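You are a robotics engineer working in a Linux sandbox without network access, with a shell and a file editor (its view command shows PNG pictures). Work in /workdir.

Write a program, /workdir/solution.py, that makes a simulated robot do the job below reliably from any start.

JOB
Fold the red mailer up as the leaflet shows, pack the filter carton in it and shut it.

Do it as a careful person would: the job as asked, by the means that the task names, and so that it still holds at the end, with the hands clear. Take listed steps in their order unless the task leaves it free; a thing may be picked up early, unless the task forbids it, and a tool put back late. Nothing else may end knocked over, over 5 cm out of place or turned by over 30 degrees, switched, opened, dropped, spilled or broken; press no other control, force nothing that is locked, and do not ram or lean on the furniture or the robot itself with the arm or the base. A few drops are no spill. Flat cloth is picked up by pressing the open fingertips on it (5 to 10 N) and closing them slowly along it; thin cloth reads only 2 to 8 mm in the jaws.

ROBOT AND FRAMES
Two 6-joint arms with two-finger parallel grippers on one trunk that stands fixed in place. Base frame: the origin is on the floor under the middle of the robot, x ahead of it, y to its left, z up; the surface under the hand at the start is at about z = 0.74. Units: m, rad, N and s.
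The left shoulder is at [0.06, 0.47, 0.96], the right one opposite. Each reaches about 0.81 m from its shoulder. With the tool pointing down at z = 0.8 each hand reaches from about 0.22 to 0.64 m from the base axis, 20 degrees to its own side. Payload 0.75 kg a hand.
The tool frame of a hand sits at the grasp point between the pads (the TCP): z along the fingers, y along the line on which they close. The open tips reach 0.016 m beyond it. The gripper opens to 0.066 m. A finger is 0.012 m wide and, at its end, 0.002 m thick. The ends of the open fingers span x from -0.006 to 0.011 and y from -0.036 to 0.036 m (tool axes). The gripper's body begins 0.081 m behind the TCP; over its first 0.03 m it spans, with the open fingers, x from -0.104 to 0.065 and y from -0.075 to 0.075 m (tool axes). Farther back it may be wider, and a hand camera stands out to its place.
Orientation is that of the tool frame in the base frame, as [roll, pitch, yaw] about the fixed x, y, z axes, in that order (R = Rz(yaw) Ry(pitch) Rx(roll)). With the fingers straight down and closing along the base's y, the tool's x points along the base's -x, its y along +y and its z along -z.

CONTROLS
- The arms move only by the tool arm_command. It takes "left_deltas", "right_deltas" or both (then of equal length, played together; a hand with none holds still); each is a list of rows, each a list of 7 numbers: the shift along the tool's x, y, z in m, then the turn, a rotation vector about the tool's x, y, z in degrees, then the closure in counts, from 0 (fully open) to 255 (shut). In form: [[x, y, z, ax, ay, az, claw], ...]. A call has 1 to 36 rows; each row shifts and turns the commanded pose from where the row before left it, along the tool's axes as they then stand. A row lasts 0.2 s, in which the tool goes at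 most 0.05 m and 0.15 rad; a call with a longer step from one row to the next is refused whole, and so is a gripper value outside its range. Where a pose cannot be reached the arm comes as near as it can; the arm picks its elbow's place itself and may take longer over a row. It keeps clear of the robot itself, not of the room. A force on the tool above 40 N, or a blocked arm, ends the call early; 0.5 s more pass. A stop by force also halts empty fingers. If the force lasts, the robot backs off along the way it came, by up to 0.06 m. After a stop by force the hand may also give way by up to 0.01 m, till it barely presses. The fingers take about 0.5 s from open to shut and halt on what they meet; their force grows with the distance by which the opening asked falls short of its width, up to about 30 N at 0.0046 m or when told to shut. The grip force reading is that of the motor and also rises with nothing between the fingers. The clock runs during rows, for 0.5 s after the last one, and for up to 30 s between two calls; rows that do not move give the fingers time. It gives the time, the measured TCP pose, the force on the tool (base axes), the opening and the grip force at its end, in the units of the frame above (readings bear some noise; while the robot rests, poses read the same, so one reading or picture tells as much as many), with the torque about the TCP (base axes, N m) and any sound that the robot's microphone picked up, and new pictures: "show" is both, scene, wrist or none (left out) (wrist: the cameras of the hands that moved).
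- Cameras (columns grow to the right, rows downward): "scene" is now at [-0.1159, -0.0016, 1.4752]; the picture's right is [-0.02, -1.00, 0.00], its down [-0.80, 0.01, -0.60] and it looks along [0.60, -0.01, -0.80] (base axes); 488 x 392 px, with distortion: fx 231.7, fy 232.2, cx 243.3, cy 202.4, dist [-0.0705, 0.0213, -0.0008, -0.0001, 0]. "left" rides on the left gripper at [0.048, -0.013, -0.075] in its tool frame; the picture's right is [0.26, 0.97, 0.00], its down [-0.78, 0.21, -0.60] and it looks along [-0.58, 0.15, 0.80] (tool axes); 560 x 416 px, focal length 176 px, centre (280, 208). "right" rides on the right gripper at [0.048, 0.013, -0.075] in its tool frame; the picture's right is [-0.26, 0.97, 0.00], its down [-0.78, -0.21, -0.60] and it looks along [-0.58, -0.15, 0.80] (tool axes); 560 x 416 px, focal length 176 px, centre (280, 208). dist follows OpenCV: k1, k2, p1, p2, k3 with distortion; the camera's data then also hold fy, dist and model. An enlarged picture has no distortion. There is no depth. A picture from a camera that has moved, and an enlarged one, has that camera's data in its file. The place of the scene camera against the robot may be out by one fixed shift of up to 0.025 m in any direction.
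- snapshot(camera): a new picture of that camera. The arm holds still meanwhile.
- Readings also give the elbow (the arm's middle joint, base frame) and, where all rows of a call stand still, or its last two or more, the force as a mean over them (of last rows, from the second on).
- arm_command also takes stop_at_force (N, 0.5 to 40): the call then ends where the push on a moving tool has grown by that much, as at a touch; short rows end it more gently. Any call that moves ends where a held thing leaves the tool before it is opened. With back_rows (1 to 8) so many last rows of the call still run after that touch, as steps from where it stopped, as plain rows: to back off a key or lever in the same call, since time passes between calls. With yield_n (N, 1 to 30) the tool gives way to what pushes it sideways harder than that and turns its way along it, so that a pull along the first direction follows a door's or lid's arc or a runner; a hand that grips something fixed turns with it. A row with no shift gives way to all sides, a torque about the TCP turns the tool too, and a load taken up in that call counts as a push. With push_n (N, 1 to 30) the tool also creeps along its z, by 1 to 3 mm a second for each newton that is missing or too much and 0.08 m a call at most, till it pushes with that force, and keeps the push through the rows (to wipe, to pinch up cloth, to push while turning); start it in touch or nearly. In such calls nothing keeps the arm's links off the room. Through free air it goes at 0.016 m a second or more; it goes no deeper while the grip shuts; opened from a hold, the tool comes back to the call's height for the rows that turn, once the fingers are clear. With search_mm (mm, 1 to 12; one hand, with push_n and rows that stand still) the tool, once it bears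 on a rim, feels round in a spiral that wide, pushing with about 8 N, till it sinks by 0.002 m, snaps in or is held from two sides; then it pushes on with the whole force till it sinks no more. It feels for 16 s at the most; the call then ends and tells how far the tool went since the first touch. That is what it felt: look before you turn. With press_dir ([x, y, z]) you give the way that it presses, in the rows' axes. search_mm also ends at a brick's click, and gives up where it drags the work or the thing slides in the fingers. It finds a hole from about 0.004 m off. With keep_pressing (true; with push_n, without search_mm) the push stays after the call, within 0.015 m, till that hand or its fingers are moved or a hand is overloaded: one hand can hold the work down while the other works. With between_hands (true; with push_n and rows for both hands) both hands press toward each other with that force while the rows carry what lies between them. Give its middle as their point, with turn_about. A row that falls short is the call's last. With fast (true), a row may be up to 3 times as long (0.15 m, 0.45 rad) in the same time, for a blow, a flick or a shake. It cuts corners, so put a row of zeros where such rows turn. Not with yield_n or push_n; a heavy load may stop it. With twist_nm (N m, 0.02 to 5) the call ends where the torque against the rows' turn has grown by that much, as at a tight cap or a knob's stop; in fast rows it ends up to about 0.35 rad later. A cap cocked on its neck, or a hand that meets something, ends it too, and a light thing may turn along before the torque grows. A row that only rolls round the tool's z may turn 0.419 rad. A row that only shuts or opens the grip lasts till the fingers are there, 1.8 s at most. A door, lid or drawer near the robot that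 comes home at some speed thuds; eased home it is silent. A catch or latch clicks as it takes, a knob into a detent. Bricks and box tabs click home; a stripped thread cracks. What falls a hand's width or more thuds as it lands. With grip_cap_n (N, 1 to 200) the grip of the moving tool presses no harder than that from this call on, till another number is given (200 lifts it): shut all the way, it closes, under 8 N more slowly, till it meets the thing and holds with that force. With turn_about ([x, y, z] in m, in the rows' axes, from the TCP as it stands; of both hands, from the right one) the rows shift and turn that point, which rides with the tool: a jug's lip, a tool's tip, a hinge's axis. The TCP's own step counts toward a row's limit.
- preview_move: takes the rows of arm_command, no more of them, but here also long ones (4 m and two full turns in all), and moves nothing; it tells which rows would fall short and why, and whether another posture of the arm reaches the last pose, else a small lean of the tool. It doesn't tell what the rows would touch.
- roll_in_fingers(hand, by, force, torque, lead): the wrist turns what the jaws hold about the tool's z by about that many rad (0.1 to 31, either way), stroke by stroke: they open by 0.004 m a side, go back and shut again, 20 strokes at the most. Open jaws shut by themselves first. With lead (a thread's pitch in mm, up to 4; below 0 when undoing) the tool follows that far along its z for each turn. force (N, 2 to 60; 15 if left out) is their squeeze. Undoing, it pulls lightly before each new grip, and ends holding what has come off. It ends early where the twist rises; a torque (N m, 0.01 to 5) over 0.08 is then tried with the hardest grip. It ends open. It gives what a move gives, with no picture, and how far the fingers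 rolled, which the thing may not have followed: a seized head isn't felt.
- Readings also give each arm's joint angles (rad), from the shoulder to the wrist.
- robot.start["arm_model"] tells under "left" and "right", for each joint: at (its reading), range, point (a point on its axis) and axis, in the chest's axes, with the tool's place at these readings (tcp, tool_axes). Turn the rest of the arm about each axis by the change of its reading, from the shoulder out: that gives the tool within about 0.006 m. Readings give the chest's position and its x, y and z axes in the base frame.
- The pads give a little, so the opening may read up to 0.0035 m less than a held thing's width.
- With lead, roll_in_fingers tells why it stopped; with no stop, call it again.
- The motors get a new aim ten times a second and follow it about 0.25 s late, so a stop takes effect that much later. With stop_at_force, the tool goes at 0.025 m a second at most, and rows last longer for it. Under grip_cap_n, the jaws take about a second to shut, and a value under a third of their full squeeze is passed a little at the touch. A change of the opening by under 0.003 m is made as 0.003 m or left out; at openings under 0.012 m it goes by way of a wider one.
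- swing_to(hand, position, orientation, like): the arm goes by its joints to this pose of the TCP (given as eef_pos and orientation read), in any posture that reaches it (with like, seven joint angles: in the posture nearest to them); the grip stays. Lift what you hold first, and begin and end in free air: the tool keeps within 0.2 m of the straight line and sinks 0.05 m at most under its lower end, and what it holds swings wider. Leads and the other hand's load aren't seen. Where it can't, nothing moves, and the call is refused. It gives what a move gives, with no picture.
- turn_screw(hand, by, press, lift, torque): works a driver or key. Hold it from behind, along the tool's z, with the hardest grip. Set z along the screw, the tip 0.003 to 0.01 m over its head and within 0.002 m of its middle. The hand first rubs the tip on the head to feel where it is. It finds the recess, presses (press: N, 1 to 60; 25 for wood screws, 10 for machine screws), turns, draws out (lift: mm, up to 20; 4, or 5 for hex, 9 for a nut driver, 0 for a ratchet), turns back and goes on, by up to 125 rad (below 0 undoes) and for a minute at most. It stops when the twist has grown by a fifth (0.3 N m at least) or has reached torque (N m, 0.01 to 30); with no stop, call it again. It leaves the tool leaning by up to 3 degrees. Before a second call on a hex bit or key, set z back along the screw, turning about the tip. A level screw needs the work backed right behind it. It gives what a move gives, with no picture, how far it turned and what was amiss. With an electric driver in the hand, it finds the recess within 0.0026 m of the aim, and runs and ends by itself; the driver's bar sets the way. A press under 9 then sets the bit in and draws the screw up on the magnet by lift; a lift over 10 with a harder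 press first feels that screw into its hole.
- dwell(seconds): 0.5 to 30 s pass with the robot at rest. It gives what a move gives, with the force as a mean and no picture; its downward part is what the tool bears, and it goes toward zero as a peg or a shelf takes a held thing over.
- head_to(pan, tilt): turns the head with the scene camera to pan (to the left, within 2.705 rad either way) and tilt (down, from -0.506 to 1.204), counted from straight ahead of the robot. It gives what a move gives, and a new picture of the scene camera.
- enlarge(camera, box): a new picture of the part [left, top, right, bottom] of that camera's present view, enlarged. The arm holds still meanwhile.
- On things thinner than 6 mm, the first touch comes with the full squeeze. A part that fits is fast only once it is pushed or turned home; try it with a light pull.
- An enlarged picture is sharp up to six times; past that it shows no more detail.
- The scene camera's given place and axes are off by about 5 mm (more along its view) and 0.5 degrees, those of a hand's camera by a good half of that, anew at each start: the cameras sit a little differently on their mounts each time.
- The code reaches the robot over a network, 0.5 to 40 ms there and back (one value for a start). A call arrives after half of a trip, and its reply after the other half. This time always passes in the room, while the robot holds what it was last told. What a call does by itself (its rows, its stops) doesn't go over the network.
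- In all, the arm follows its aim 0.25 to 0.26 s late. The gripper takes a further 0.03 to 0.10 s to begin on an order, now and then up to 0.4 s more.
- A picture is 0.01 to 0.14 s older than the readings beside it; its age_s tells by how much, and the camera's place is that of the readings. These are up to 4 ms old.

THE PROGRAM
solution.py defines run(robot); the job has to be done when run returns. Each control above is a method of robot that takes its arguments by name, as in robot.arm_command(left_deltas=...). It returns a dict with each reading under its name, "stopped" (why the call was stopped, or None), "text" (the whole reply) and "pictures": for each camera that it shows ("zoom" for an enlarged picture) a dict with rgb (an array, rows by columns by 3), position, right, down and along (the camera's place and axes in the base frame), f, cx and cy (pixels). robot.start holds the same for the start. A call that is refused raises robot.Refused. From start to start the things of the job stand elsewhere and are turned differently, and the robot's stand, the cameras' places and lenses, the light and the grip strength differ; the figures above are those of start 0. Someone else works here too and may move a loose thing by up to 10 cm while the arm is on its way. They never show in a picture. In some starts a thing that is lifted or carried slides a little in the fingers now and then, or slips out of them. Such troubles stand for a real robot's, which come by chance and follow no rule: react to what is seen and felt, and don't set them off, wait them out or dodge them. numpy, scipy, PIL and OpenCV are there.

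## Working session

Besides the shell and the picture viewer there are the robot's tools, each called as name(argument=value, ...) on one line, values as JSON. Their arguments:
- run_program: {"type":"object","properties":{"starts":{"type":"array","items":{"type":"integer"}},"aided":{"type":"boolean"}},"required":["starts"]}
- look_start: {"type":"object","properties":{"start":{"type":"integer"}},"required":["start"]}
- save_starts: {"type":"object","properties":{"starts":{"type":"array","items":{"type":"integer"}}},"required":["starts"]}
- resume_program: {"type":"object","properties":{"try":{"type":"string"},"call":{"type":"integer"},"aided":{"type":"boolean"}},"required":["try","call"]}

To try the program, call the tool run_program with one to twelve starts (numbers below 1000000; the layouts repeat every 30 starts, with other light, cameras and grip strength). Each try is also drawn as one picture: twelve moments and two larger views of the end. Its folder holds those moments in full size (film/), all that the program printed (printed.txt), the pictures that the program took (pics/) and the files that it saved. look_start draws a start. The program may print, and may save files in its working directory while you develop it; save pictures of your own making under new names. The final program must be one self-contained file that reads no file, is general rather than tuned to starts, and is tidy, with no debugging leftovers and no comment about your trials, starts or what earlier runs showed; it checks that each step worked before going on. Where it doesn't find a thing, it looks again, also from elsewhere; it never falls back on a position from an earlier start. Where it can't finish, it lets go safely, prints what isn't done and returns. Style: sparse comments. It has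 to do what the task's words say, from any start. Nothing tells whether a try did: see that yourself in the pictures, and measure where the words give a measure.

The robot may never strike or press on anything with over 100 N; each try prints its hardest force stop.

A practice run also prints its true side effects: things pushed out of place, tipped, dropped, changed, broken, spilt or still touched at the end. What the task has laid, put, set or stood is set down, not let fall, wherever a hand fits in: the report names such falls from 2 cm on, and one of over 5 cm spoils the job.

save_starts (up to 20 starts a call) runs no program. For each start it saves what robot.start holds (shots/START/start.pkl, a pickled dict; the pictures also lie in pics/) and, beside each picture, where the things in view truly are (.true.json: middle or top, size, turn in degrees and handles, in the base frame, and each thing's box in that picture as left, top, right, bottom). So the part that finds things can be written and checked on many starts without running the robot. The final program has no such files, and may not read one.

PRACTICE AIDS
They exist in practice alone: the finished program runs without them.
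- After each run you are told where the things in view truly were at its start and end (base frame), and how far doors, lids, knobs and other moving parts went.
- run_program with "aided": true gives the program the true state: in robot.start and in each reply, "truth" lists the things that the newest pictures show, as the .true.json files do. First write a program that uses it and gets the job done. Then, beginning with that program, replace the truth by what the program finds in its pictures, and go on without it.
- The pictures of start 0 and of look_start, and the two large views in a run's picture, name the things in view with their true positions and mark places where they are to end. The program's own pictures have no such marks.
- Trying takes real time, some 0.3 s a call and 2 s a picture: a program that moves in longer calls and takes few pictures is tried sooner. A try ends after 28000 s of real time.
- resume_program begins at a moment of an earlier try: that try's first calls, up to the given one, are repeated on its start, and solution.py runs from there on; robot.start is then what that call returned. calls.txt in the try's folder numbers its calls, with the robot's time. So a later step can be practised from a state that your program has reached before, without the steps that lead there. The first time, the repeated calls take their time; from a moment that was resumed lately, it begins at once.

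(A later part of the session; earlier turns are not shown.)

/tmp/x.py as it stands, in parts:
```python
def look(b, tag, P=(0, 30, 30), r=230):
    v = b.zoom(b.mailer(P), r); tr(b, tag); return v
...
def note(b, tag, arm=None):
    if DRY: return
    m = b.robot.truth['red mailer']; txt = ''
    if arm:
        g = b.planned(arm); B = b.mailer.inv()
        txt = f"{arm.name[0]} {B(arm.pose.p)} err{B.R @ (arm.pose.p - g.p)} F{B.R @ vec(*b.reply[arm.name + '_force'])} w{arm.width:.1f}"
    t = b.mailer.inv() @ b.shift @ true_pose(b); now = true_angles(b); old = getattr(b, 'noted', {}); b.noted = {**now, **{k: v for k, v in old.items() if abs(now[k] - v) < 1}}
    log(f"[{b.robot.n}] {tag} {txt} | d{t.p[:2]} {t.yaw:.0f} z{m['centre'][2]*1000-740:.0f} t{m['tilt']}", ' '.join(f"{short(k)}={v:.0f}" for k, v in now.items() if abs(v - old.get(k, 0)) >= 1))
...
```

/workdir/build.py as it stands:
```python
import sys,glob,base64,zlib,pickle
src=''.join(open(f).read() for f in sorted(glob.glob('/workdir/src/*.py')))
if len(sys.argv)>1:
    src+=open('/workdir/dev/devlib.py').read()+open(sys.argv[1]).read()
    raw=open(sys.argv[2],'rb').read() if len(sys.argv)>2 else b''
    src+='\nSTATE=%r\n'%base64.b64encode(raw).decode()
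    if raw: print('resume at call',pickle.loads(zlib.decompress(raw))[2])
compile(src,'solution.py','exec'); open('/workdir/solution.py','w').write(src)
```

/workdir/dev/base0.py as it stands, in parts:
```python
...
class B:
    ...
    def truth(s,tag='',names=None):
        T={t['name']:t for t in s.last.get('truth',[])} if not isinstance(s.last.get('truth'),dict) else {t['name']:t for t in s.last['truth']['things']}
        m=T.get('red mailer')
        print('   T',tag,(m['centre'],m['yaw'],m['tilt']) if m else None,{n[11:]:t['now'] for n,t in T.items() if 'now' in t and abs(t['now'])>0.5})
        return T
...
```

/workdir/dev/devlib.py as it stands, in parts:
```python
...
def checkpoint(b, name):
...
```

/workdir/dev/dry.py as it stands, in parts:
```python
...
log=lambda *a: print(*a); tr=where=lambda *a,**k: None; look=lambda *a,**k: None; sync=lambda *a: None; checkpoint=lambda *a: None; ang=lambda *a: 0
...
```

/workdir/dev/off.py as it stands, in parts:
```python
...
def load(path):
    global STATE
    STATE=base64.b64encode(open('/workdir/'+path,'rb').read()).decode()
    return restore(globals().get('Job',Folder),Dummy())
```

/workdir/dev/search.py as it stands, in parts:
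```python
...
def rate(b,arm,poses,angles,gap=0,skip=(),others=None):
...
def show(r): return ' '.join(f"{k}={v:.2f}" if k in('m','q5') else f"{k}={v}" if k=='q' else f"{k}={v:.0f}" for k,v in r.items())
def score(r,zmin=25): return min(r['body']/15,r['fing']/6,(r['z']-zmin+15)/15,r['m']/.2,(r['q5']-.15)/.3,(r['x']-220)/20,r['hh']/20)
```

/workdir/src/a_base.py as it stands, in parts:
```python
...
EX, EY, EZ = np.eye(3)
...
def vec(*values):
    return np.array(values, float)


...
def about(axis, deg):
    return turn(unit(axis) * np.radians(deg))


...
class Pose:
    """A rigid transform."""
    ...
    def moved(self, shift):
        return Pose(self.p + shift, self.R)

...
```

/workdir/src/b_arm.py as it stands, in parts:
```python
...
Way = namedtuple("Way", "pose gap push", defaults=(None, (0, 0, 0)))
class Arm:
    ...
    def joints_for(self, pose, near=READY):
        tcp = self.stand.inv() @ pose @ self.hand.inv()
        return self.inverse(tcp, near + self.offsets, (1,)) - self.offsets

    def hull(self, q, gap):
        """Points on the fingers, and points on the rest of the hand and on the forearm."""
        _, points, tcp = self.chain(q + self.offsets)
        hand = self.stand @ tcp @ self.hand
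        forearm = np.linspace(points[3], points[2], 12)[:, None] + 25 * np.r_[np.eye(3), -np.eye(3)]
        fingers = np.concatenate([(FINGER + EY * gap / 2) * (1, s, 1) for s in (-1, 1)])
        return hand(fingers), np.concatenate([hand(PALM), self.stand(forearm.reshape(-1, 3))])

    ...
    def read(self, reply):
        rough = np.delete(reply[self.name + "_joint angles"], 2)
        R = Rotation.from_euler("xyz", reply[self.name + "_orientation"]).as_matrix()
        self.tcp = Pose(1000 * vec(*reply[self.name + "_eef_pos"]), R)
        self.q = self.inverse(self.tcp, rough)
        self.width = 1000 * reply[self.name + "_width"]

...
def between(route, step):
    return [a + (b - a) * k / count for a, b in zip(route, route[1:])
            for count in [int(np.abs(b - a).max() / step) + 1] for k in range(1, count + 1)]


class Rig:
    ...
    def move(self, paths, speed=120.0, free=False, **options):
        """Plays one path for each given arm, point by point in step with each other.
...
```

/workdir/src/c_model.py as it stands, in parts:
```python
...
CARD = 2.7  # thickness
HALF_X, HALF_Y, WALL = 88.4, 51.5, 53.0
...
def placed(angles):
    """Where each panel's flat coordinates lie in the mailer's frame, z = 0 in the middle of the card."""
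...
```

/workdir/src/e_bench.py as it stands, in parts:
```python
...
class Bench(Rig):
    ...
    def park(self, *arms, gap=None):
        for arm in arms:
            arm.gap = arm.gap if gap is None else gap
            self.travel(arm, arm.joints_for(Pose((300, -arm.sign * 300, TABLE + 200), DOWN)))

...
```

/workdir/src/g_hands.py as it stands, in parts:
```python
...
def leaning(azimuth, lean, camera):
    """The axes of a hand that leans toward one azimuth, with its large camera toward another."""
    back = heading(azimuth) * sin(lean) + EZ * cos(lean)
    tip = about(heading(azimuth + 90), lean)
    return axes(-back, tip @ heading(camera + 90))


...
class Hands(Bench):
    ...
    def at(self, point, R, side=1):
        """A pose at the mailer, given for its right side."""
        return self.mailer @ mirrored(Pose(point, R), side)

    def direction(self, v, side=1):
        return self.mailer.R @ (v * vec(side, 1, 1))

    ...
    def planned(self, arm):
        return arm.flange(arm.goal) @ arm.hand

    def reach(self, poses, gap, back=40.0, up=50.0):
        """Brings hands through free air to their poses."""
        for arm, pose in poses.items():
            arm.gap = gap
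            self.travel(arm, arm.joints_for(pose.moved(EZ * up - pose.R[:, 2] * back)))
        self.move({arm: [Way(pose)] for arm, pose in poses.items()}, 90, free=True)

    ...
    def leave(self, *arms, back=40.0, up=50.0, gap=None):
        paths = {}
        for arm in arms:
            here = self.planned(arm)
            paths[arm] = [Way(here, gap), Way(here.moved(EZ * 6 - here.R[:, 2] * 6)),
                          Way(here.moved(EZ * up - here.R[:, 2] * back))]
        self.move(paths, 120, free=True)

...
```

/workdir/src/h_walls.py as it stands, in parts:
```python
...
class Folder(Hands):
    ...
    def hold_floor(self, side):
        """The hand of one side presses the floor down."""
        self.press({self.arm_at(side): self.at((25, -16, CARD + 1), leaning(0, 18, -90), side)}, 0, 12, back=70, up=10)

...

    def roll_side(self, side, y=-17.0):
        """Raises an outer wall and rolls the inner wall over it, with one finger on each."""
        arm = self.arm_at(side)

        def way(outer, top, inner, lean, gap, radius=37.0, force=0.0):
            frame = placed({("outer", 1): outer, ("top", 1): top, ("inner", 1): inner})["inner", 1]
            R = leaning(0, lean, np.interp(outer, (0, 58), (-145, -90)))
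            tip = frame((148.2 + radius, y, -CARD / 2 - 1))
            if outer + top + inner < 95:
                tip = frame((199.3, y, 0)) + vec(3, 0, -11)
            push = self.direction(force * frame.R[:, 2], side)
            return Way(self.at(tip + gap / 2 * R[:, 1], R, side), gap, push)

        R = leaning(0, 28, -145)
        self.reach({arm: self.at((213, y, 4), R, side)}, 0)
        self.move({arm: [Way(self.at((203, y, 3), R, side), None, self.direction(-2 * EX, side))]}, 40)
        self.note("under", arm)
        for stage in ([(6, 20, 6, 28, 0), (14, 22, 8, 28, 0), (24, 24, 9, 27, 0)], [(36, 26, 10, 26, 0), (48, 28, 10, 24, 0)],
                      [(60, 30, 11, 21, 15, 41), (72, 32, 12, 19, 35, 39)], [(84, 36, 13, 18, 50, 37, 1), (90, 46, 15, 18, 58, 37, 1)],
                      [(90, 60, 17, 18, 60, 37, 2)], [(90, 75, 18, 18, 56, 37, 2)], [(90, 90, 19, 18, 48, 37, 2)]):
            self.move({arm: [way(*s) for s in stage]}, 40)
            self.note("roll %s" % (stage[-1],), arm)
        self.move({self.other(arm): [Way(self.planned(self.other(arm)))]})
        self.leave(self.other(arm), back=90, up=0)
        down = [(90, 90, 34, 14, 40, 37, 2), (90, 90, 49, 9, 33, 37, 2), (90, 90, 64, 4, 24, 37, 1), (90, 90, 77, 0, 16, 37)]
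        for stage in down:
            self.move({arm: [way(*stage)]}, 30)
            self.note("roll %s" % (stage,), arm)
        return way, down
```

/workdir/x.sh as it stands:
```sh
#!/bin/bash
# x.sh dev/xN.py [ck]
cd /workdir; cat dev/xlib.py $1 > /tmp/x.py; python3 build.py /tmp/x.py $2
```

```bash
cd /workdir && cat dev/off.py && cat > /tmp/s1.py <<'E'
exec(open('/workdir/dev/search.py').read())
b=load('runs/033_start19/ck_rolled.pkl'); L,R=b.left,b.right
A=dict(b.angles); A.update({('outer',1):90,('top',1):60,('inner',1):120})
res=[]
for rl in (0,15,25):
  P=b.at((85,-17,22),leaning(-90,rl,-90)); qr=R.joints_for(P); oth=np.concatenate(R.hull(qr,12))
  print(rl,show(rate(b,R,[P],A,12,skip=[('outer',1),('top',1),('inner',1)])))
  for az in (150,165,180,195):
    for lean in (30,40,50,60,68):
      for cam in (-90,-45,0,180,-135):
        for y in (15,25,35):
          Q=b.at((84,y,61),leaning(az,lean,cam))
          r=rate(b,L,[Q],A,0,skip=[('outer',1),('top',1),('inner',1),('back ear',1)],others=oth)
          res.append((score(r),rl,az,lean,cam,y,show(r)))
res.sort(reverse=True)
for r in res[:14]: print(r)
print()
for r in [r for r in res if r[3]<=50][:8]: print(r)
E
python3 /tmp/s1.py
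```

```text
import sys,glob,pickle,zlib,base64,os
src=''.join(open(f).read() for f in sorted(glob.glob('/workdir/src/*.py')))
os.chdir('/tmp')
exec(src); exec(open('/workdir/dev/devlib.py').read()); exec(open('/workdir/dev/xlib.py').read())
class Dummy:
    start={}; Refused=Exception
def load(path):
    global STATE
    STATE=base64.b64encode(open('/workdir/'+path,'rb').read()).decode()
    return restore(globals().get('Job',Folder),Dummy())
0 body=14 fing=2 z=103 x=382 m=0.48 q5=1.01 hh=99 q=[-0.   1.  -2.4]
15 body=38 fing=2 z=88 x=370 m=0.57 q5=0.74 hh=99 q=[-0.3  0.7 -2.1]
25 body=48 fing=2 z=64 x=360 m=0.59 q5=0.63 hh=99 q=[-0.7  0.6 -1.8]
(np.float64(0.13258329749972064), 25, 180, 68, 0, 15, 'body=2 fing=12 z=34 x=400 m=0.24 q5=0.65 hh=6 q=[ 1.8  0.6 -2.2]')
(np.float64(0.13258329749972064), 15, 180, 68, 0, 15, 'body=2 fing=12 z=34 x=400 m=0.24 q5=0.65 hh=6 q=[ 1.8  0.6 -2.2]')
(np.float64(0.1123449143542952), 25, 180, 68, -90, 15, 'body=2 fing=22 z=28 x=396 m=0.24 q5=0.64 hh=8 q=[1.9 0.6 2.4]')
(np.float64(0.1123449143542952), 15, 180, 68, -90, 15, 'body=2 fing=22 z=28 x=396 m=0.24 q5=0.64 hh=8 q=[1.9 0.6 2.4]')
(np.float64(0.1123449143542952), 0, 180, 68, -90, 15, 'body=2 fing=22 z=28 x=396 m=0.24 q5=0.64 hh=4 q=[1.9 0.6 2.4]')
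(np.float64(0.10994532892710517), 15, 180, 50, 0, 15, 'body=2 fing=13 z=66 x=429 m=0.27 q5=0.55 hh=3 q=[ 1.   0.6 -1.5]')
(np.float64(0.10875208978712379), 25, 180, 60, 0, 15, 'body=2 fing=12 z=48 x=401 m=0.27 q5=0.56 hh=4 q=[ 1.5  0.6 -1.9]')
(np.float64(0.10875208978712379), 15, 180, 60, 0, 15, 'body=2 fing=12 z=48 x=401 m=0.27 q5=0.56 hh=4 q=[ 1.5  0.6 -1.9]')
(np.float64(0.10060867384607068), 25, 180, 50, 0, 15, 'body=2 fing=13 z=66 x=429 m=0.27 q5=0.55 hh=2 q=[ 1.   0.6 -1.5]')
(np.float64(0.09180869129953899), 25, 180, 40, 0, 15, 'body=1 fing=14 z=83 x=429 m=0.24 q5=0.68 hh=3 q=[ 0.6  0.7 -1. ]')
(np.float64(0.09180869129953899), 15, 180, 40, 0, 15, 'body=1 fing=14 z=83 x=429 m=0.24 q5=0.68 hh=3 q=[ 0.6  0.7 -1. ]')
(np.float64(0.09128504978999784), 15, 180, 30, 180, 15, 'body=2 fing=15 z=91 x=429 m=0.17 q5=0.88 hh=2 q=[0.3 0.9 2.4]')
(np.float64(0.09078507054731365), 0, 180, 40, 0, 15, 'body=1 fing=14 z=83 x=429 m=0.24 q5=0.68 hh=2 q=[ 0.6  0.7 -1. ]')
(np.float64(0.0881552767587403), 25, 180, 40, 180, 15, 'body=1 fing=14 z=66 x=429 m=0.25 q5=0.65 hh=2 q=[0.6 0.6 2.1]')

(np.float64(0.10994532892710517), 15, 180, 50, 0, 15, 'body=2 fing=13 z=66 x=429 m=0.27 q5=0.55 hh=3 q=[ 1.   0.6 -1.5]')
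(np.float64(0.10060867384607068), 25, 180, 50, 0, 15, 'body=2 fing=13 z=66 x=429 m=0.27 q5=0.55 hh=2 q=[ 1.   0.6 -1.5]')
(np.float64(0.09180869129953899), 25, 180, 40, 0, 15, 'body=1 fing=14 z=83 x=429 m=0.24 q5=0.68 hh=3 q=[ 0.6  0.7 -1. ]')
(np.float64(0.09180869129953899), 15, 180, 40, 0, 15, 'body=1 fing=14 z=83 x=429 m=0.24 q5=0.68 hh=3 q=[ 0.6  0.7 -1. ]')
(np.float64(0.09128504978999784), 15, 180, 30, 180, 15, 'body=2 fing=15 z=91 x=429 m=0.17 q5=0.88 hh=2 q=[0.3 0.9 2.4]')
(np.float64(0.09078507054731365), 0, 180, 40, 0, 15, 'body=1 fing=14 z=83 x=429 m=0.24 q5=0.68 hh=2 q=[ 0.6  0.7 -1. ]')
(np.float64(0.0881552767587403), 25, 180, 40, 180, 15, 'body=1 fing=14 z=66 x=429 m=0.25 q5=0.65 hh=2 q=[0.6 0.6 2.1]')
(np.float64(0.0881552767587403), 15, 180, 40, 180, 15, 'body=1 fing=14 z=66 x=429 m=0.25 q5=0.65 hh=2 q=[0.6 0.6 2.1]')
```

```bash
cd /workdir && python3 - <<'E'
s=open('src/h_walls.py').read()
s=s.replace('''    def roll_side(self, side, y=-17.0):''','''    def roll_side(self, side, y=-17.0, between=None):''')
s=s.replace('''        self.note("under", arm)
''','''        self.note("under", arm)
        if between: between()
''')
open('src/h_walls.py','w').write(s)
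E
cat > dev/x3.py <<'E'
def experiment(b):
    L, R = b.left, b.right
    wall = b.angles['front']
    grip = Pose(placed(b.angles)["front"]((24, -HALF_Y - 30, 0)), leaning(-90, (90 - wall) / 2, 0))
    b.reach({R: b.mailer @ grip}, 40, back=50, up=0)
    b.move({R: [Way(b.mailer @ grip, 0)]}, grip_cap_n=20); b.note('gripped', R)
    tilt = Pose((88, 0, 0)) @ Pose((0, 0, 8), about(EY, 4)) @ Pose((-88, 0, 0))
    b.move({R: [Way(b.mailer @ tilt @ grip)]}, 40); b.note('lifted', R)
    look(b, 'lifted')
    log([(k[11:], v['centre']) for k, v in b.robot.truth.items() if 'left' in k and 'wall' in k])
    def down():
        last = b.mailer @ grip
        b.move({R: [Way(last)]}, 40)
        b.move({R: [Way(last, 30), Way(last), Way(last), Way(last.moved(-last.R[:, 2] * 60))]}, free=True, grip_cap_n=200)
        b.note('set down', L)
        b.hold_floor(1)
    way, _ = b.roll_side(-1, between=down)
    checkpoint(b, 'rolled')
E
sed -i 's/self.move({arm: \[Way(self.at((203, y, 3), R, side), None, self.direction(-2 \* EX, side))\]}, 40)/self.move({arm: [Way(self.at((194, y, 3), R, side))]}, 40)/' src/h_walls.py
python3 dev/dry.py dev/x3.py runs/031_start19/ck_ears.pkl q 2>&1 | cut -c1-200; ./x.sh dev/x3.py runs/031_start19/ck_ears.pkl
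```

```text
[('left outer wall', [0.4, 0.096, 0.742]), ('left wall top', [0.398, 0.126, 0.742]), ('left inner wall', [0.396, 0.155, 0.742])]
resume at call 213
```

resume_program(try="031_start19", call=213, aided=true)

```text
start 19: the program ran to its end; ended at 572 s after 27 calls; force stops 0; side effects: none; picture: runs/035_start19/film.png
truly, at the start (base frame, m): red mailer middle [0.371, -0.014, 0.741], turned -3.0 degrees; filter carton middle [0.377, -0.326, 0.754], turned 134.0 degrees; red mailer inside top [0.372, -0.01, 0.743], turned -3.0 degrees; red mailer back wall middle [0.375, 0.065, 0.741], turned to -0.0 degrees (shut 90.0, open 0.0); red mailer lid middle [0.379, 0.141, 0.741], turned to -0.0 degrees (shut 90.0, open 0.0); red mailer left back ear middle [0.268, 0.068, 0.741], turned to 0.0 degrees (shut 90.0, open 0.0); red mailer left lid wing middle [0.283, 0.146, 0.741], turned to 0.0 degrees (shut 90.0, open 0.0); red mailer left outer wall middle [0.257, -0.008, 0.741], turned to -0.0 degrees (shut 90.0, open 0.0); red mailer right back ear middle [0.482, 0.058, 0.741], turned to 0.0 degrees (shut 90.0, open 0.0); red mailer right lid wing middle [0.475, 0.137, 0.741], turned to 0.0 degrees (shut 90.0, open 0.0); red mailer tuck flap middle [0.383, 0.213, 0.741], turned to -0.0 degrees (shut 90.0, open 0.0); red mailer left wall top middle [0.227, -0.006, 0.741], turned to -0.0 degrees (shut 90.0, open 0.0); red mailer right outer wall middle [0.486, -0.019, 0.741], turned to -0.0 degrees (shut 90.0, open 0.0); red mailer front wall middle [0.368, -0.091, 0.741], turned to 0.0 degrees (shut 90.0, open 0.0); red mailer left inner wall middle [0.198, -0.005, 0.741], turned to -0.0 degrees (shut 90.0, open 0.0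); red mailer left front ear middle [0.26, -0.085, 0.741], turned to -0.0 degrees (shut 90.0, open 0.0)
truly, at the end (base frame, m): red mailer middle [0.409, -0.027, 0.741], turned -87.0 degrees; filter carton middle [0.377, -0.326, 0.754], turned 134.0 degrees; red mailer inside top [0.413, -0.027, 0.743], turned -87.0 degrees; red mailer left front ear middle [0.372, 0.058, 0.769], turned to 84.1 degrees (shut 90.0, open 0.0); red mailer left outer wall middle [0.402, 0.088, 0.742], turned to 0.6 degrees (shut 90.0, open 0.0); red mailer left back ear middle [0.437, 0.062, 0.77], turned to 83.0 degrees (shut 90.0, open 0.0); red mailer left wall top middle [0.401, 0.117, 0.742], turned to 1.1 degrees (shut 90.0, open 0.0); red mailer right front ear middle [0.382, -0.115, 0.769], turned to 86.7 degrees (shut 90.0, open 0.0); red mailer front wall middle [0.355, -0.03, 0.768], turned to 84.8 degrees (shut 90.0, open 0.0); red mailer left inner wall middle [0.399, 0.146, 0.743], turned to 1.1 degrees (shut 90.0, open 0.0); red mailer right back ear middle [0.447, -0.111, 0.77], turned to 87.0 degrees (shut 90.0, open 0.0); red mailer right lid wing middle [0.48, -0.12, 0.844], turned to 0.4 degrees (shut 90.0, open 0.0); red mailer lid middle [0.474, -0.024, 0.844], turned to 1.1 degrees (shut 90.0, open 0.0); red mailer left lid wing middle [0.468, 0.072, 0.844], turned to 4.4 degrees (shut 90.0, open 0.0); red mailer back wall middle [0.464, -0.024, 0.768], turned to 81.6 degrees (shut 90.0, open 0.0); red mailer right outer wall middle [0.416, -0.142, 0.742], turned to 0.6 degrees (shut 90.0, open 0.0)
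truly, parts that move: red mailer back wall turns from 90 (shut) to 0 (open) degrees: -0 at the start, -0 to 84.2 on the way, 81.6 at the end; red mailer lid turns from 90 (shut) to 0 (open) degrees: -0 at the start, -0 to 1.5 on the way, 1.1 at the end; red mailer left back ear turns from 90 (shut) to 0 (open) degrees: 0 at the start, 0 to 83.1 on the way, 83 at the end; red mailer left lid wing turns from 90 (shut) to 0 (open) degrees: 0 at the start, 0 to 4.4 on the way, 4.4 at the end; red mailer left outer wall turns from 90 (shut) to 0 (open) degrees: -0 at the start, -0 to 8.3 on the way, 0.6 at the end; red mailer right back ear turns from 90 (shut) to 0 (open) degrees: 0 at the start, 0 to 87.1 on the way, 87 at the end; red mailer right lid wing turns from 90 (shut) to 0 (open) degrees: 0 at the start, 0 to 0.4 on the way, 0.4 at the end; red mailer tuck flap turns from 90 (shut) to 0 (open) degrees: -0 at the start, -0 to 14.6 on the way, 14.6 at the end
```

```bash
cd /workdir && cat $(ls -d runs/* | tail -1)/log.txt | tail -24 | cut -c1-230
```

```text
[216] gripped r [ 25.2 -52.8  30.3] err[ 1.2  1.4 -1. ] F[-0.6  0.3  1.4] w16.0 | d[0. 0.] -0 z1 t0 front=85
[217] lifted r [ 27.7 -53.3  42.2] err[ 1.4  0.8 -1.4] F[-5.7  5.1 -2.4] w2.0 | d[0. 0.] -0 z13 t5 front=83 back=83 Router=1
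[218] lifted | box [407. -19. 753.] -87.0 5  front=83 back=83 lid=1 tuck=15 Lfear=84 Lbear=83 Lwing=4? Rfear=87 Rbear=87 Router=1 Rinner=12
[('left outer wall', [0.401, 0.096, 0.76]), ('left wall top', [0.398, 0.126, 0.742]), ('left inner wall', [0.396, 0.155, 0.742])]
[221] under l [-200.2  -15.4    3.2] err[-6.2  1.6  0.2] F[-14.6  -8.   13.5] w0.0 | d[2.  0.9] -0 z13 t6 
[223] set down l [-196.2  -14.4    3.3] err[-2.2  2.6  0.3] F[-6.  -3.5  6. ] w0.0 | d[7.1 1.6] -0 z1 t0 front=85 back=82 Ltop=1 Linner=1
[228] roll (24, 24, 9, 27, 0) l [-171.8  -17.3   58.9] err[ 0.4 -0.3 -0.9] F[ 0.4 -0.3 -3.4] w0.0 | d[9.1 1.5] -0 z1 t0 
[229] roll (48, 28, 10, 24, 0) l [-132.3  -19.7   88.1] err[-0.2 -2.7  0.8] F[-3.5 -2.8  0.8] w0.0 | d[9.1 1.5] -0 z1 t0 
[230] roll (72, 32, 12, 19, 35, 39) l [-104.8  -18.7   89.1] err[-0.1 -1.7  0.3] F[-4.5 -3.9  0.3] w35.0 | d[8.1 1.6] -0 z1 t0 
[231] roll (90, 46, 15, 18, 58, 37, 1) l [-79.6 -17.4  70.5] err[ 0.3 -0.4  0.4] F[-4.2 -3.   1.3] w58.0 | d[8.1 1.6] -0 z1 t0 
[232] roll (90, 60, 17, 18, 60, 37, 2) l [-75.7 -18.5  57.3] err[-0.2 -1.5 -1.8] F[-3.2 -3.1  0.5] w61.0 | d[8.1 1.6] -0 z1 t0 
[233] roll (90, 75, 18, 18, 56, 37, 2) l [-71.3 -17.6  46.6] err[ 0.1 -0.6 -1.3] F[-2.8 -2.6  2.3] w56.0 | d[8.1 1.6] -0 z1 t0 
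[234] roll (90, 90, 19, 18, 48, 37, 2) l [-69.2 -19.3  35.9] err[-0.5 -2.3 -1.3] F[-3.5 -2.6  2.8] w47.9 | d[8.1 1.6] -0 z1 t0 
[237] roll (90, 90, 34, 14, 40, 37, 2) l [-70.5 -18.5  28.6] err[-1.5 -1.5 -2.2] F[-3.8 -3.2  0.5] w40.0 | d[8.1 1.6] -0 z1 t0 
[238] roll (90, 90, 49, 9, 33, 37, 2) l [-74.8 -17.2  23.5] err[-2.9 -0.2 -1.9] F[-4.3 -4.1  1.4] w33.0 | d[8.1 1.6] -0 z1 t0 
[239] roll (90, 90, 64, 4, 24, 37, 1) l [-76.8 -17.7  20.9] err[-1.5 -0.7 -0.4] F[-6.  -2.8  0.9] w24.1 | d[8.1 1.6] -0 z1 t0 
[240] roll (90, 90, 77, 0, 16, 37) l [-78.  -18.3  19.3] err[ 1.  -1.3  0.5] F[-6.4 -3.8  1.3] w16.0 | d[8.1 1.6] -0 z1 t0 
== checkpoint rolled at call 240, t=571.6
done: calls 240 real 76
```

```bash
cd /workdir && cat > dev/x3.py <<'E'
def experiment(b):
    L, R = b.left, b.right
    side, y, arm = -1, -17, L
    wall = b.angles['front']
    grip = Pose(placed(b.angles)["front"]((30, -HALF_Y - 30, 0)), leaning(-90, (90 - wall) / 2, 0))
    b.reach({R: b.mailer @ grip}, 40, back=50, up=0)
    b.move({R: [Way(b.mailer @ grip, 0)] * 5}, grip_cap_n=20); b.note('gripped', R)
    tilt = Pose((88, 0, 0)) @ Pose((0, 0, 3), about(EY, 4)) @ Pose((-88, 0, 0))
    b.move({R: [Way(b.mailer @ tilt @ grip)]}, 40); b.note('lifted', R)
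    def way(outer, top, inner, lean, gap, radius=37.0, force=0.0):
        frame = placed({("outer", 1): outer, ("top", 1): top, ("inner", 1): inner})["inner", 1]
        Q = leaning(0, lean, np.interp(outer, (0, 58), (-145, -90)))
        tip = frame((148.2 + radius, y, -CARD / 2 - 1))
        if outer + top + inner < 95:
            tip = frame((199.3, y, 0)) + vec(0, 0, -11)
        return Way(b.at(tip + gap / 2 * Q[:, 1], Q, side), gap, b.direction(force * frame.R[:, 2], side))
    Q = leaning(0, 40, -145)
    b.reach({arm: b.at((216, y, 7), Q, side)}, 0)
    b.move({arm: [Way(b.at((196, y, 7), Q, side))]}, 40); b.note('under', L)
    b.move({arm: [way(12, 3, 2, 40, 0), way(16, 6, 4, 38, 0)], R: [Way(b.mailer @ grip), Way(b.mailer @ grip, None, -5 * EZ)]}, 30); b.note('down', L)
    for stage in ([(26, 10, 8, 34, 0)], [(38, 14, 10, 30, 0), (50, 18, 12, 24, 0)], [(62, 24, 12, 21, 15, 41), (74, 30, 12, 19, 35, 39)]):
        b.move({arm: [way(*s) for s in stage]}, 40); b.note("roll %s" % (stage[-1],), arm)
    last = b.mailer @ grip
    b.move({R: [Way(last), Way(last, 30), Way(last), Way(last), Way(last.moved(-last.R[:, 2] * 60))]}, free=True, grip_cap_n=200)
    b.note('let go', L)
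    b.hold_floor(1)
    for stage in ([(84, 36, 13, 18, 50, 37, 1), (90, 46, 15, 18, 58, 37, 1)], [(90, 60, 17, 18, 60, 37, 2)], [(90, 75, 18, 18, 56, 37, 2)], [(90, 90, 19, 18, 48, 37, 2)]):
        b.move({arm: [way(*s) for s in stage]}, 40); b.note("roll %s" % (stage[-1],), arm)
    b.move({R: [Way(b.planned(R))]}); b.leave(R, back=90, up=0)
    for stage in [(90, 90, 34, 14, 40, 37, 2), (90, 90, 49, 9, 33, 37, 2), (90, 90, 64, 4, 24, 37, 1), (90, 90, 77, 0, 16, 37)]:
        b.move({arm: [way(*stage)]}, 30); b.note("roll %s" % (stage,), arm)
    checkpoint(b, 'rolled')
E
python3 dev/dry.py dev/x3.py runs/031_start19/ck_ears.pkl q 2>&1 | cut -c1-200; ./x.sh dev/x3.py runs/031_start19/ck_ears.pkl
```

```text
experiment/reach       n=5 hh=179 | l m=0.00!! dq=0.07 z=27 x=315 body=96Linner fing=14Linner q=[ 1.4  0.6 -3.1]
<module>/experiment    n=3 hh=159 | l m=0.01!! dq=0.02 z=27 x=316 body=82Linner fing=1Linner q=[ 1.5  0.6 -3. ]
<module>/experiment    n=7 hh=153 | l m=-0.10!! dq=0.04 z=30 x=318 body=84Linner fing=4Linner q=[ 1.3  0.5 -3.1] | r m=0.47 dq=0.02 z=111 x=347 body=45tuck fing=-1front q=[-0.1  1.   2.5]
<module>/experiment    n=4 hh=141 | l m=0.02!! dq=0.07 z=66 x=366 body=76Lwing fing=30Linner q=[ 1.   0.5 -2.9]
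resume at call 213
```

resume_program(try="031_start19", call=213, aided=true)

```text
start 19: the program ran to its end; ended at 537 s after 5 calls; force stops 0; side effects: parcel front is still touched; picture: runs/036_start19/film.png
truly, at the start (base frame, m): red mailer middle [0.371, -0.014, 0.741], turned -3.0 degrees; filter carton middle [0.377, -0.326, 0.754], turned 134.0 degrees; red mailer inside top [0.372, -0.01, 0.743], turned -3.0 degrees; red mailer back wall middle [0.375, 0.065, 0.741], turned to -0.0 degrees (shut 90.0, open 0.0); red mailer lid middle [0.379, 0.141, 0.741], turned to -0.0 degrees (shut 90.0, open 0.0); red mailer left back ear middle [0.268, 0.068, 0.741], turned to 0.0 degrees (shut 90.0, open 0.0); red mailer left lid wing middle [0.283, 0.146, 0.741], turned to 0.0 degrees (shut 90.0, open 0.0); red mailer left outer wall middle [0.257, -0.008, 0.741], turned to -0.0 degrees (shut 90.0, open 0.0); red mailer right back ear middle [0.482, 0.058, 0.741], turned to 0.0 degrees (shut 90.0, open 0.0); red mailer right lid wing middle [0.475, 0.137, 0.741], turned to 0.0 degrees (shut 90.0, open 0.0); red mailer tuck flap middle [0.383, 0.213, 0.741], turned to -0.0 degrees (shut 90.0, open 0.0); red mailer left wall top middle [0.227, -0.006, 0.741], turned to -0.0 degrees (shut 90.0, open 0.0); red mailer right outer wall middle [0.486, -0.019, 0.741], turned to -0.0 degrees (shut 90.0, open 0.0); red mailer front wall middle [0.368, -0.091, 0.741], turned to 0.0 degrees (shut 90.0, open 0.0); red mailer left inner wall middle [0.198, -0.005, 0.741], turned to -0.0 degrees (shut 90.0, open 0.0); red mailer left front ear middle [0.26, -0.085, 0.741], turned to -0.0 degrees (shut 90.0, open 0.0)
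truly, at the end (base frame, m): red mailer middle [0.406, -0.019, 0.75], turned -86.0 degrees; filter carton middle [0.377, -0.326, 0.754], turned 134.0 degrees; red mailer inside top [0.41, -0.018, 0.751], turned -86.0 degrees; red mailer front wall middle [0.354, -0.024, 0.777], turned to 86.1 degrees (shut 90.0, open 0.0); red mailer right front ear middle [0.381, -0.108, 0.771], turned to 86.7 degrees (shut 90.0, open 0.0); red mailer right back ear middle [0.445, -0.104, 0.771], turned to 87.1 degrees (shut 90.0, open 0.0); red mailer right outer wall middle [0.413, -0.133, 0.743], turned to 2.2 degrees (shut 90.0, open 0.0); red mailer left inner wall middle [0.396, 0.154, 0.761], turned to 0.1 degrees (shut 90.0, open 0.0); red mailer back wall middle [0.462, -0.017, 0.775], turned to 83.3 degrees (shut 90.0, open 0.0); red mailer left front ear middle [0.371, 0.064, 0.783], turned to 84.2 degrees (shut 90.0, open 0.0); red mailer right wall top middle [0.415, -0.163, 0.742], turned to 0.3 degrees (shut 90.0, open 0.0); red mailer left wall top middle [0.397, 0.126, 0.76], turned to -0.1 degrees (shut 90.0, open 0.0); red mailer lid middle [0.471, -0.021, 0.851], turned to 1.3 degrees (shut 90.0, open 0.0); red mailer right lid wing middle [0.477, -0.117, 0.845], turned to 0.4 degrees (shut 90.0, open 0.0); red mailer left back ear middle [0.434, 0.069, 0.783], turned to 83.1 degrees (shut 90.0, open 0.0); red mailer right inner wall middle [0.417, -0.191, 0.747], turned to 12.5 degrees (shut 90.0, open 0.0)
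truly, parts that move: red mailer back wall turns from 90 (shut) to 0 (open) degrees: -0 at the start, -0 to 84.2 on the way, 83.3 at the end; red mailer lid turns from 90 (shut) to 0 (open) degrees: -0 at the start, -0 to 1.5 on the way, 1.3 at the end; red mailer left back ear turns from 90 (shut) to 0 (open) degrees: 0 at the start, 0 to 83.1 on the way, 83.1 at the end; red mailer left lid wing turns from 90 (shut) to 0 (open) degrees: 0 at the start, 0 to 4.4 on the way, 4.4 at the end; red mailer left outer wall turns from 90 (shut) to 0 (open) degrees: -0 at the start, -0 to 0.1 on the way, 0.1 at the end; red mailer right back ear turns from 90 (shut) to 0 (open) degrees: 0 at the start, 0 to 87.1 on the way, 87.1 at the end; red mailer right lid wing turns from 90 (shut) to 0 (open) degrees: 0 at the start, 0 to 0.4 on the way, 0.4 at the end; red mailer tuck flap turns from 90 (shut) to 0 (open) degrees: -0 at the start, -0 to 14.6 on the way, 14.6 at the end
EXC
```

```bash
cd /workdir && cat $(ls -d runs/* | tail -1)/log.txt | tail -24 | cut -c1-230
```

```text
[216] gripped r [ 31.4 -53.4  29.9] err[ 1.4  0.8 -1.3] F[-1.2  1.3  3.9] w2.2 | d[0. 0.] -0 z1 t0 front=86
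[217] lifted r [ 32.7 -53.6  36.1] err[ 0.4  0.6 -2.1] F[-6.9  5.  -2.2] w2.0 | d[-1.   0.1] -0 z10 t4 back=83 Router=2
Traceback (most recent call last):
  File "solution.py", line 1078, in run
    try: experiment(b)
         ~~~~~~~~~~^^^
  File "solution.py", line 1123, in experiment
    b.reach({arm: b.at((216, y, 7), Q, side)}, 0)
    ~~~~~~~^^^^^^^^^^^^^^^^^^^^^^^^^^^^^^^^^^^^^^
  File "solution.py", line 813, in reach
    self.move({arm: [Way(pose)] for arm, pose in poses.items()}, 90, free=True)
    ~~~~~~~~~^^^^^^^^^^^^^^^^^^^^^^^^^^^^^^^^^^^^^^^^^^^^^^^^^^^^^^^^^^^^^^^^^^
  File "solution.py", line 289, in move
    return self.play(steps, free, lead=speed < 100, **options)
           ~~~~~~~~~^^^^^^^^^^^^^^^^^^^^^^^^^^^^^^^^^^^^^^^^^^
  File "solution.py", line 305, in play
    raise Failure(f"the {arm.name} arm cannot reach where it has to go")
<run_path>.Failure: the left arm cannot reach where it has to go

done: calls 218 real 18
```

```bash
cd /workdir && sed -i 's/(-145, -90)))/(-175, -90)))/; s/leaning(0, 40, -145)/leaning(0, 40, -175)/' dev/x3.py && python3 dev/dry.py dev/x3.py runs/031_start19/ck_ears.pkl q 2>&1 | cut -c1-200; ./x.sh dev/x3.py runs/031_start19/ck_ears.pkl
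```

```text
resume at call 213
```

resume_program(try="031_start19", call=213, aided=true)

```text
start 19: the program ran to its end; ended at 573 s after 26 calls; force stops 0; side effects: parcel left inner is still touched; picture: runs/037_start19/film.png
truly, at the start (base frame, m): red mailer middle [0.371, -0.014, 0.741], turned -3.0 degrees; filter carton middle [0.377, -0.326, 0.754], turned 134.0 degrees; red mailer inside top [0.372, -0.01, 0.743], turned -3.0 degrees; red mailer back wall middle [0.375, 0.065, 0.741], turned to -0.0 degrees (shut 90.0, open 0.0); red mailer lid middle [0.379, 0.141, 0.741], turned to -0.0 degrees (shut 90.0, open 0.0); red mailer left back ear middle [0.268, 0.068, 0.741], turned to 0.0 degrees (shut 90.0, open 0.0); red mailer left lid wing middle [0.283, 0.146, 0.741], turned to 0.0 degrees (shut 90.0, open 0.0); red mailer left outer wall middle [0.257, -0.008, 0.741], turned to -0.0 degrees (shut 90.0, open 0.0); red mailer right back ear middle [0.482, 0.058, 0.741], turned to 0.0 degrees (shut 90.0, open 0.0); red mailer right lid wing middle [0.475, 0.137, 0.741], turned to 0.0 degrees (shut 90.0, open 0.0); red mailer tuck flap middle [0.383, 0.213, 0.741], turned to -0.0 degrees (shut 90.0, open 0.0); red mailer left wall top middle [0.227, -0.006, 0.741], turned to -0.0 degrees (shut 90.0, open 0.0); red mailer right outer wall middle [0.486, -0.019, 0.741], turned to -0.0 degrees (shut 90.0, open 0.0); red mailer front wall middle [0.368, -0.091, 0.741], turned to 0.0 degrees (shut 90.0, open 0.0); red mailer left inner wall middle [0.198, -0.005, 0.741], turned to -0.0 degrees (shut 90.0, open 0.0); red mailer left front ear middle [0.26, -0.085, 0.741], turned to -0.0 degrees (shut 90.0, open 0.0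)
truly, at the end (base frame, m): red mailer middle [0.43, -0.142, 0.741], turned -80.0 degrees; filter carton middle [0.38, -0.375, 0.754], turned 96.0 degrees; red mailer inside top [0.434, -0.142, 0.743], turned -80.0 degrees; red mailer left inner wall middle [0.403, 0.004, 0.802], turned to 1.4 degrees (shut 90.0, open 0.0); red mailer left front ear middle [0.382, -0.062, 0.769], turned to 84.1 degrees (shut 90.0, open 0.0); red mailer left wall top middle [0.407, -0.016, 0.781], turned to 1.4 degrees (shut 90.0, open 0.0); red mailer left outer wall middle [0.41, -0.037, 0.76], turned to 44.1 degrees (shut 90.0, open 0.0); red mailer left back ear middle [0.447, -0.05, 0.77], turned to 83.0 degrees (shut 90.0, open 0.0); red mailer left lid wing middle [0.478, -0.036, 0.844], turned to 4.4 degrees (shut 90.0, open 0.0); red mailer front wall middle [0.376, -0.152, 0.768], turned to 83.5 degrees (shut 90.0, open 0.0); red mailer lid middle [0.497, -0.13, 0.843], turned to 1.1 degrees (shut 90.0, open 0.0); red mailer back wall middle [0.485, -0.132, 0.768], turned to 80.2 degrees (shut 90.0, open 0.0); red mailer tuck flap middle [0.502, -0.129, 0.915], turned to 14.6 degrees (shut 90.0, open 0.0); red mailer right front ear middle [0.413, -0.233, 0.769], turned to 86.5 degrees (shut 90.0, open 0.0); red mailer right back ear middle [0.478, -0.221, 0.77], turned to 86.9 degrees (shut 90.0, open 0.0); red mailer right lid wing middle [0.514, -0.225, 0.844], turned to 0.4 degrees (shut 90.0, open 0.0)
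truly, parts that move: red mailer back wall turns from 90 (shut) to 0 (open) degrees: -0 at the start, -0 to 84.2 on the way, 80.2 at the end; red mailer lid turns from 90 (shut) to 0 (open) degrees: -0 at the start, -0 to 1.5 on the way, 1.1 at the end; red mailer left back ear turns from 90 (shut) to 0 (open) degrees: 0 at the start, 0 to 89 on the way, 83 at the end; red mailer left lid wing turns from 90 (shut) to 0 (open) degrees: 0 at the start, 0 to 4.4 on the way, 4.4 at the end; red mailer left outer wall turns from 90 (shut) to 0 (open) degrees: -0 at the start, -0 to 87.9 on the way, 44.1 at the end; red mailer right back ear turns from 90 (shut) to 0 (open) degrees: 0 at the start, 0 to 87.1 on the way, 86.9 at the end; red mailer right lid wing turns from 90 (shut) to 0 (open) degrees: 0 at the start, 0 to 0.4 on the way, 0.4 at the end; red mailer tuck flap turns from 90 (shut) to 0 (open) degrees: -0 at the start, -0 to 14.6 on the way, 14.6 at the end
```

```bash
cd /workdir && cat $(ls -d runs/* | tail -1)/log.txt | tail -24 | cut -c1-230
```

```text
[216] gripped r [ 30.7 -52.7  30.6] err[ 0.7  1.5 -0.6] F[-2.8  2.2  1.7] w3.9 | d[-0.9  1.1] 1 z1 t0 front=85
[217] lifted r [ 32.5 -52.9  36.4] err[ 0.2  1.3 -1.8] F[-6.8  5.  -2.2] w2.0 | d[0. 0.] 1 z9 t4 front=86 back=83 Router=2
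[220] under l [-197.1  -15.1    6.9] err[-1.1  1.9 -0.1] F[-3.2 -1.9  1.9] w0.0 | d[1.1 0.9] -0 z9 t4 
[221] down l [-192.1  -16.2   27.8] err[-0.5  0.8 -2.1] F[-1.3  0.9 -3.9] w0.0 | d[-0.1 -2. ] 1 z2 t0 front=87 Louter=14 Ltop=8 Linner=7 Router=1
[222] roll (26, 10, 8, 34, 0) l [-179.5  -14.3   51.1] err[-1.2  2.7 -2. ] F[-2.4  1.7 -2.4] w0.0 | d[-0.1 -2. ] 1 z2 t0 Louter=25 Ltop=11 Linner=10
[223] roll (50, 18, 12, 24, 0) l [-134.5  -14.5   88.5] err[-0.6  2.5  0.9] F[-4.3 -1.9  1.9] w0.0 | d[-0.1 -2. ] 1 z2 t1 front=88 Lfear=86 Louter=55
[224] roll (74, 30, 12, 19, 35, 39) l [-102.6  -15.7   89.6] err[0.4 1.3 0.3] F[-5.3 -2.4  1.6] w34.7 | d[-0.1 -2. ] 1 z1 t0 back=82 Lfear=89 Lbear=89 Louter=88 Ltop=7 Linner=6
[225] let go l [-101.8  -16.5   89.3] err[1.1 0.5 0. ] F[-4.5 -2.9  0.8] w35.0 | d[64.5  7.6] 5 z2 t0 front=85 Lfear=84 Lbear=83 Louter=56 Ltop=2 Linner=2
[230] roll (90, 46, 15, 18, 58, 37, 1) l [-78.6 -15.7  69.9] err[ 1.2  1.3 -0.2] F[-4.9 -2.9  1.7] w57.7 | d[65.5  7.6] 5 z1 t0 front=84 back=80 Lfear=86 Lbear=85 Louter=73 Ltop=5 Linner=4
[231] roll (90, 60, 17, 18, 60, 37, 2) l [-74.6 -17.3  58.5] err[ 0.9 -0.3 -0.6] F[-3.2 -1.8  1.5] w60.5 | d[65.5  7.6] 5 z1 t0 Lbear=86 Louter=77
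[232] roll (90, 75, 18, 18, 56, 37, 2) l [-71.5 -17.6  45.5] err[-0.1 -0.6 -2.3] F[-5.2 -1.9  1.2] w55.7 | d[65.5  7.6] 5 z1 t0 Louter=78
[233] roll (90, 90, 19, 18, 48, 37, 2) l [-69.9 -16.9  36. ] err[-1.2  0.1 -1.2] F[-4.3 -2.1  3. ] w47.6 | d[65.5  7.6] 5 z1 t0 Louter=77 Ltop=4 Linner=3
[236] roll (90, 90, 34, 14, 40, 37, 2) l [-71.2 -16.1  28.9] err[-2.2  0.9 -1.9] F[-4.1 -3.1  0.5] w39.5 | d[106.9  14.4] 6 z1 t0 Lfear=84 Lbear=83 Louter=56 Ltop=2 Linner=2
[237] roll (90, 90, 49, 9, 33, 37, 2) l [-73.8 -14.9  23.7] err[-2.   2.1 -1.7] F[-4.7 -2.3  1.1] w33.6 | d[114.9  15. ] 7 z1 t0 Louter=52
[238] roll (90, 90, 64, 4, 24, 37, 1) l [-75.7 -16.   20.4] err[-0.5  1.  -0.9] F[-5.4 -3.   2.3] w24.4 | d[121.   15.7] 7 z2 t0 Louter=48
[239] roll (90, 90, 77, 0, 16, 37) l [-78.  -16.8  19.1] err[1.  0.2 0.3] F[-4.6 -2.7  1.5] w16.5 | d[124.   16.5] 7 z1 t0 Louter=44
== checkpoint rolled at call 239, t=572.8
done: calls 239 real 87
```

```bash
cd /workdir && cat > dev/x3.py <<'E'
def experiment(b):
    L, R = b.left, b.right
    side, y, arm = -1, -17, L
    wall = b.angles['front']
    grip = Pose(placed(b.angles)["front"]((50, -HALF_Y - 30, 0)), about(EX, (90 - wall) / 2) @ leaning(0, 15, 0))
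    b.reach({R: b.mailer @ grip}, 40, back=50, up=0)
    b.move({R: [Way(b.mailer @ grip, 0)] * 5}, grip_cap_n=25); b.note('gripped', R)
    tilt = Pose((88, 0, 0)) @ Pose((0, 0, 3), about(EY, 4)) @ Pose((-88, 0, 0))
    b.move({R: [Way(b.mailer @ tilt @ grip)]}, 40); b.note('lifted', R)
    def way(outer, top, inner, lean, gap, radius=37.0, force=0.0):
        frame = placed({("outer", 1): outer, ("top", 1): top, ("inner", 1): inner})["inner", 1]
        Q = leaning(0, lean, np.interp(outer, (0, 70), (-175, -90)))
        tip = frame((148.2 + radius, y, -CARD / 2 - 1))
        if outer + top + inner < 95:
            tip = frame((199.3, y, 0)) + vec(0, 0, -11)
        return Way(b.at(tip + gap / 2 * Q[:, 1], Q, side), gap, b.direction(force * frame.R[:, 2], side))
    Q = leaning(0, 40, -175)
    b.reach({arm: b.at((216, y, 7), Q, side)}, 0)
    b.move({arm: [Way(b.at((196, y, 7), Q, side))]}, 40); b.note('under', L)
    b.move({arm: [way(12, 3, 2, 40, 0), way(16, 6, 4, 38, 0)], R: [Way(b.mailer @ grip), Way(b.mailer @ grip, None, -5 * EZ)]}, 30); b.note('down', L)
    for stage in ([(26, 10, 8, 34, 0), (40, 11, 10, 30, 0), (55, 11, 10, 24, 0), (70, 11, 10, 20, 0, 40), (88, 12, 10, 18, 0, 39, 1)],
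                  [(90, 25, 12, 18, 30, 38, 2)], [(90, 40, 12, 18, 50, 37, 3)], [(90, 60, 12, 18, 58, 37, 3)], [(90, 80, 12, 18, 58, 37, 3)], [(90, 100, 12, 18, 52, 37, 3)], [(90, 115, 15, 16, 44, 37, 3)]):
        b.move({arm: [way(*s) for s in stage]}, 40); b.note("roll %s" % (stage[-1],), arm)
    checkpoint(b, 'over')
    last = b.mailer @ grip
    b.move({R: [Way(last), Way(last, 30), Way(last), Way(last), Way(last.moved(-last.R[:, 2] * 60))]}, free=True, grip_cap_n=200)
    b.note('let go', L); b.park(R)
    for stage in [(90, 115, 30, 12, 36, 37, 2), (90, 100, 55, 7, 28, 37, 2), (90, 95, 68, 3, 22, 37, 1), (90, 90, 80, 0, 15, 37)]:
        b.move({arm: [way(*stage)]}, 30); b.note("roll %s" % (stage,), arm)
    checkpoint(b, 'rolled')
E
python3 dev/dry.py dev/x3.py runs/031_start19/ck_ears.pkl 2>&1 | cut -c1-200 | tail -22; ./x.sh dev/x3.py runs/031_start19/ck_ears.pkl
```

```text
reach/travel           n=12 hh=304 | r m=0.61 dq=0.13 z=144 x=999 body=42tuck fing=29front q=[0.2 0.8 2.2]
experiment/reach       n=3 hh=305 | r m=0.51 dq=0.04 z=96 x=326 body=42tuck fing=14Rfear q=[0.2 0.7 2.2]
<module>/experiment    n=5 hh=310 | r m=0.51 dq=0.00 z=96 x=346 body=43Rwing fing=-1front q=[0.2 0.7 2.2]
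<module>/experiment    n=1 hh=317 | r m=0.46 dq=0.12 z=92 x=347 body=43Rwing fing=-1front q=[0.3 0.6 2. ]
reach/travel           n=20 hh=253 | l m=0.53 dq=0.14 z=109 x=999 body=154Lwing fing=94Linner q=[ 1.1  0.7 -2.2]
experiment/reach       n=5 hh=217 | l m=0.44 dq=0.07 z=28 x=354 body=99Lwing fing=14Linner q=[ 1.4  0.6 -2.5]
<module>/experiment    n=3 hh=197 | l m=0.42 dq=0.02 z=28 x=355 body=84Linner fing=1Linner q=[ 1.4  0.6 -2.5]
<module>/experiment    n=8 hh=184 | l m=0.37 dq=0.04 z=30 x=356 body=85Linner fing=3Linner q=[ 1.3  0.5 -2.6] | r m=0.47 dq=0.03 z=93 x=346 body=43Rwing fing=-1front q=[0.2 0.7 2.2]
<module>/experiment    n=23 hh=78 | l m=0.38 dq=0.07 z=60 x=371 body=15tuck fing=30Linner q=[ 0.2  0.8 -2.4]
<module>/experiment    n=2 hh=71 | l m=0.62 dq=0.01 z=157 x=999 body=15tuck fing=32Lfear q=[ 0.2  0.8 -2.4]
<module>/experiment    n=2 hh=62 | l m=0.61 dq=0.01 z=146 x=999 body=17tuck fing=24Lfear q=[ 0.2  0.8 -2.4]
<module>/experiment    n=2 hh=54 | l m=0.58 dq=0.02 z=132 x=384 body=13Lwing fing=15Lfear q=[ 0.3  0.7 -2.5]
<module>/experiment    n=2 hh=49 | l m=0.55 dq=0.02 z=117 x=378 body=12Lwing fing=9Lfear q=[ 0.3  0.7 -2.5]
<module>/experiment    n=2 hh=45 | l m=0.52 dq=0.02 z=103 x=372 body=11Lwing fing=5Lfear q=[ 0.3  0.7 -2.5]
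<module>/experiment    n=2 hh=41 | l m=0.53 dq=0.02 z=94 x=370 body=10Lwing fing=3Lfear q=[ 0.2  0.7 -2.4]
<module>/experiment    n=7 hh=41 | r m=0.51 dq=0.05 z=96 x=331 body=42tuck fing=-1front q=[0.2 0.8 2.2]
park/travel            n=12 hh=80 | r m=0.67 dq=0.13 z=169 x=999 body=49tuck fing=47front q=[-0.   1.2  0.6]
<module>/experiment    n=2 hh=266 | l m=0.50 dq=0.04 z=93 x=370 body=10Lwing fing=2Lfear q=[ 0.1  0.8 -2.4]
<module>/experiment    n=2 hh=259 | l m=0.46 dq=0.06 z=95 x=372 body=11Lwing fing=1Lfear q=[ 0.1  0.9 -2.3]
<module>/experiment    n=2 hh=256 | l m=0.43 dq=0.04 z=97 x=373 body=11Lwing fing=-1Lfear q=[ 0.   1.  -2.2]
<module>/experiment    n=1 hh=252 | l m=0.41 dq=0.07 z=99 x=375 body=12Lwing fing=-1Lfear q=[-0.   1.  -2.2]
resume at call 213
```

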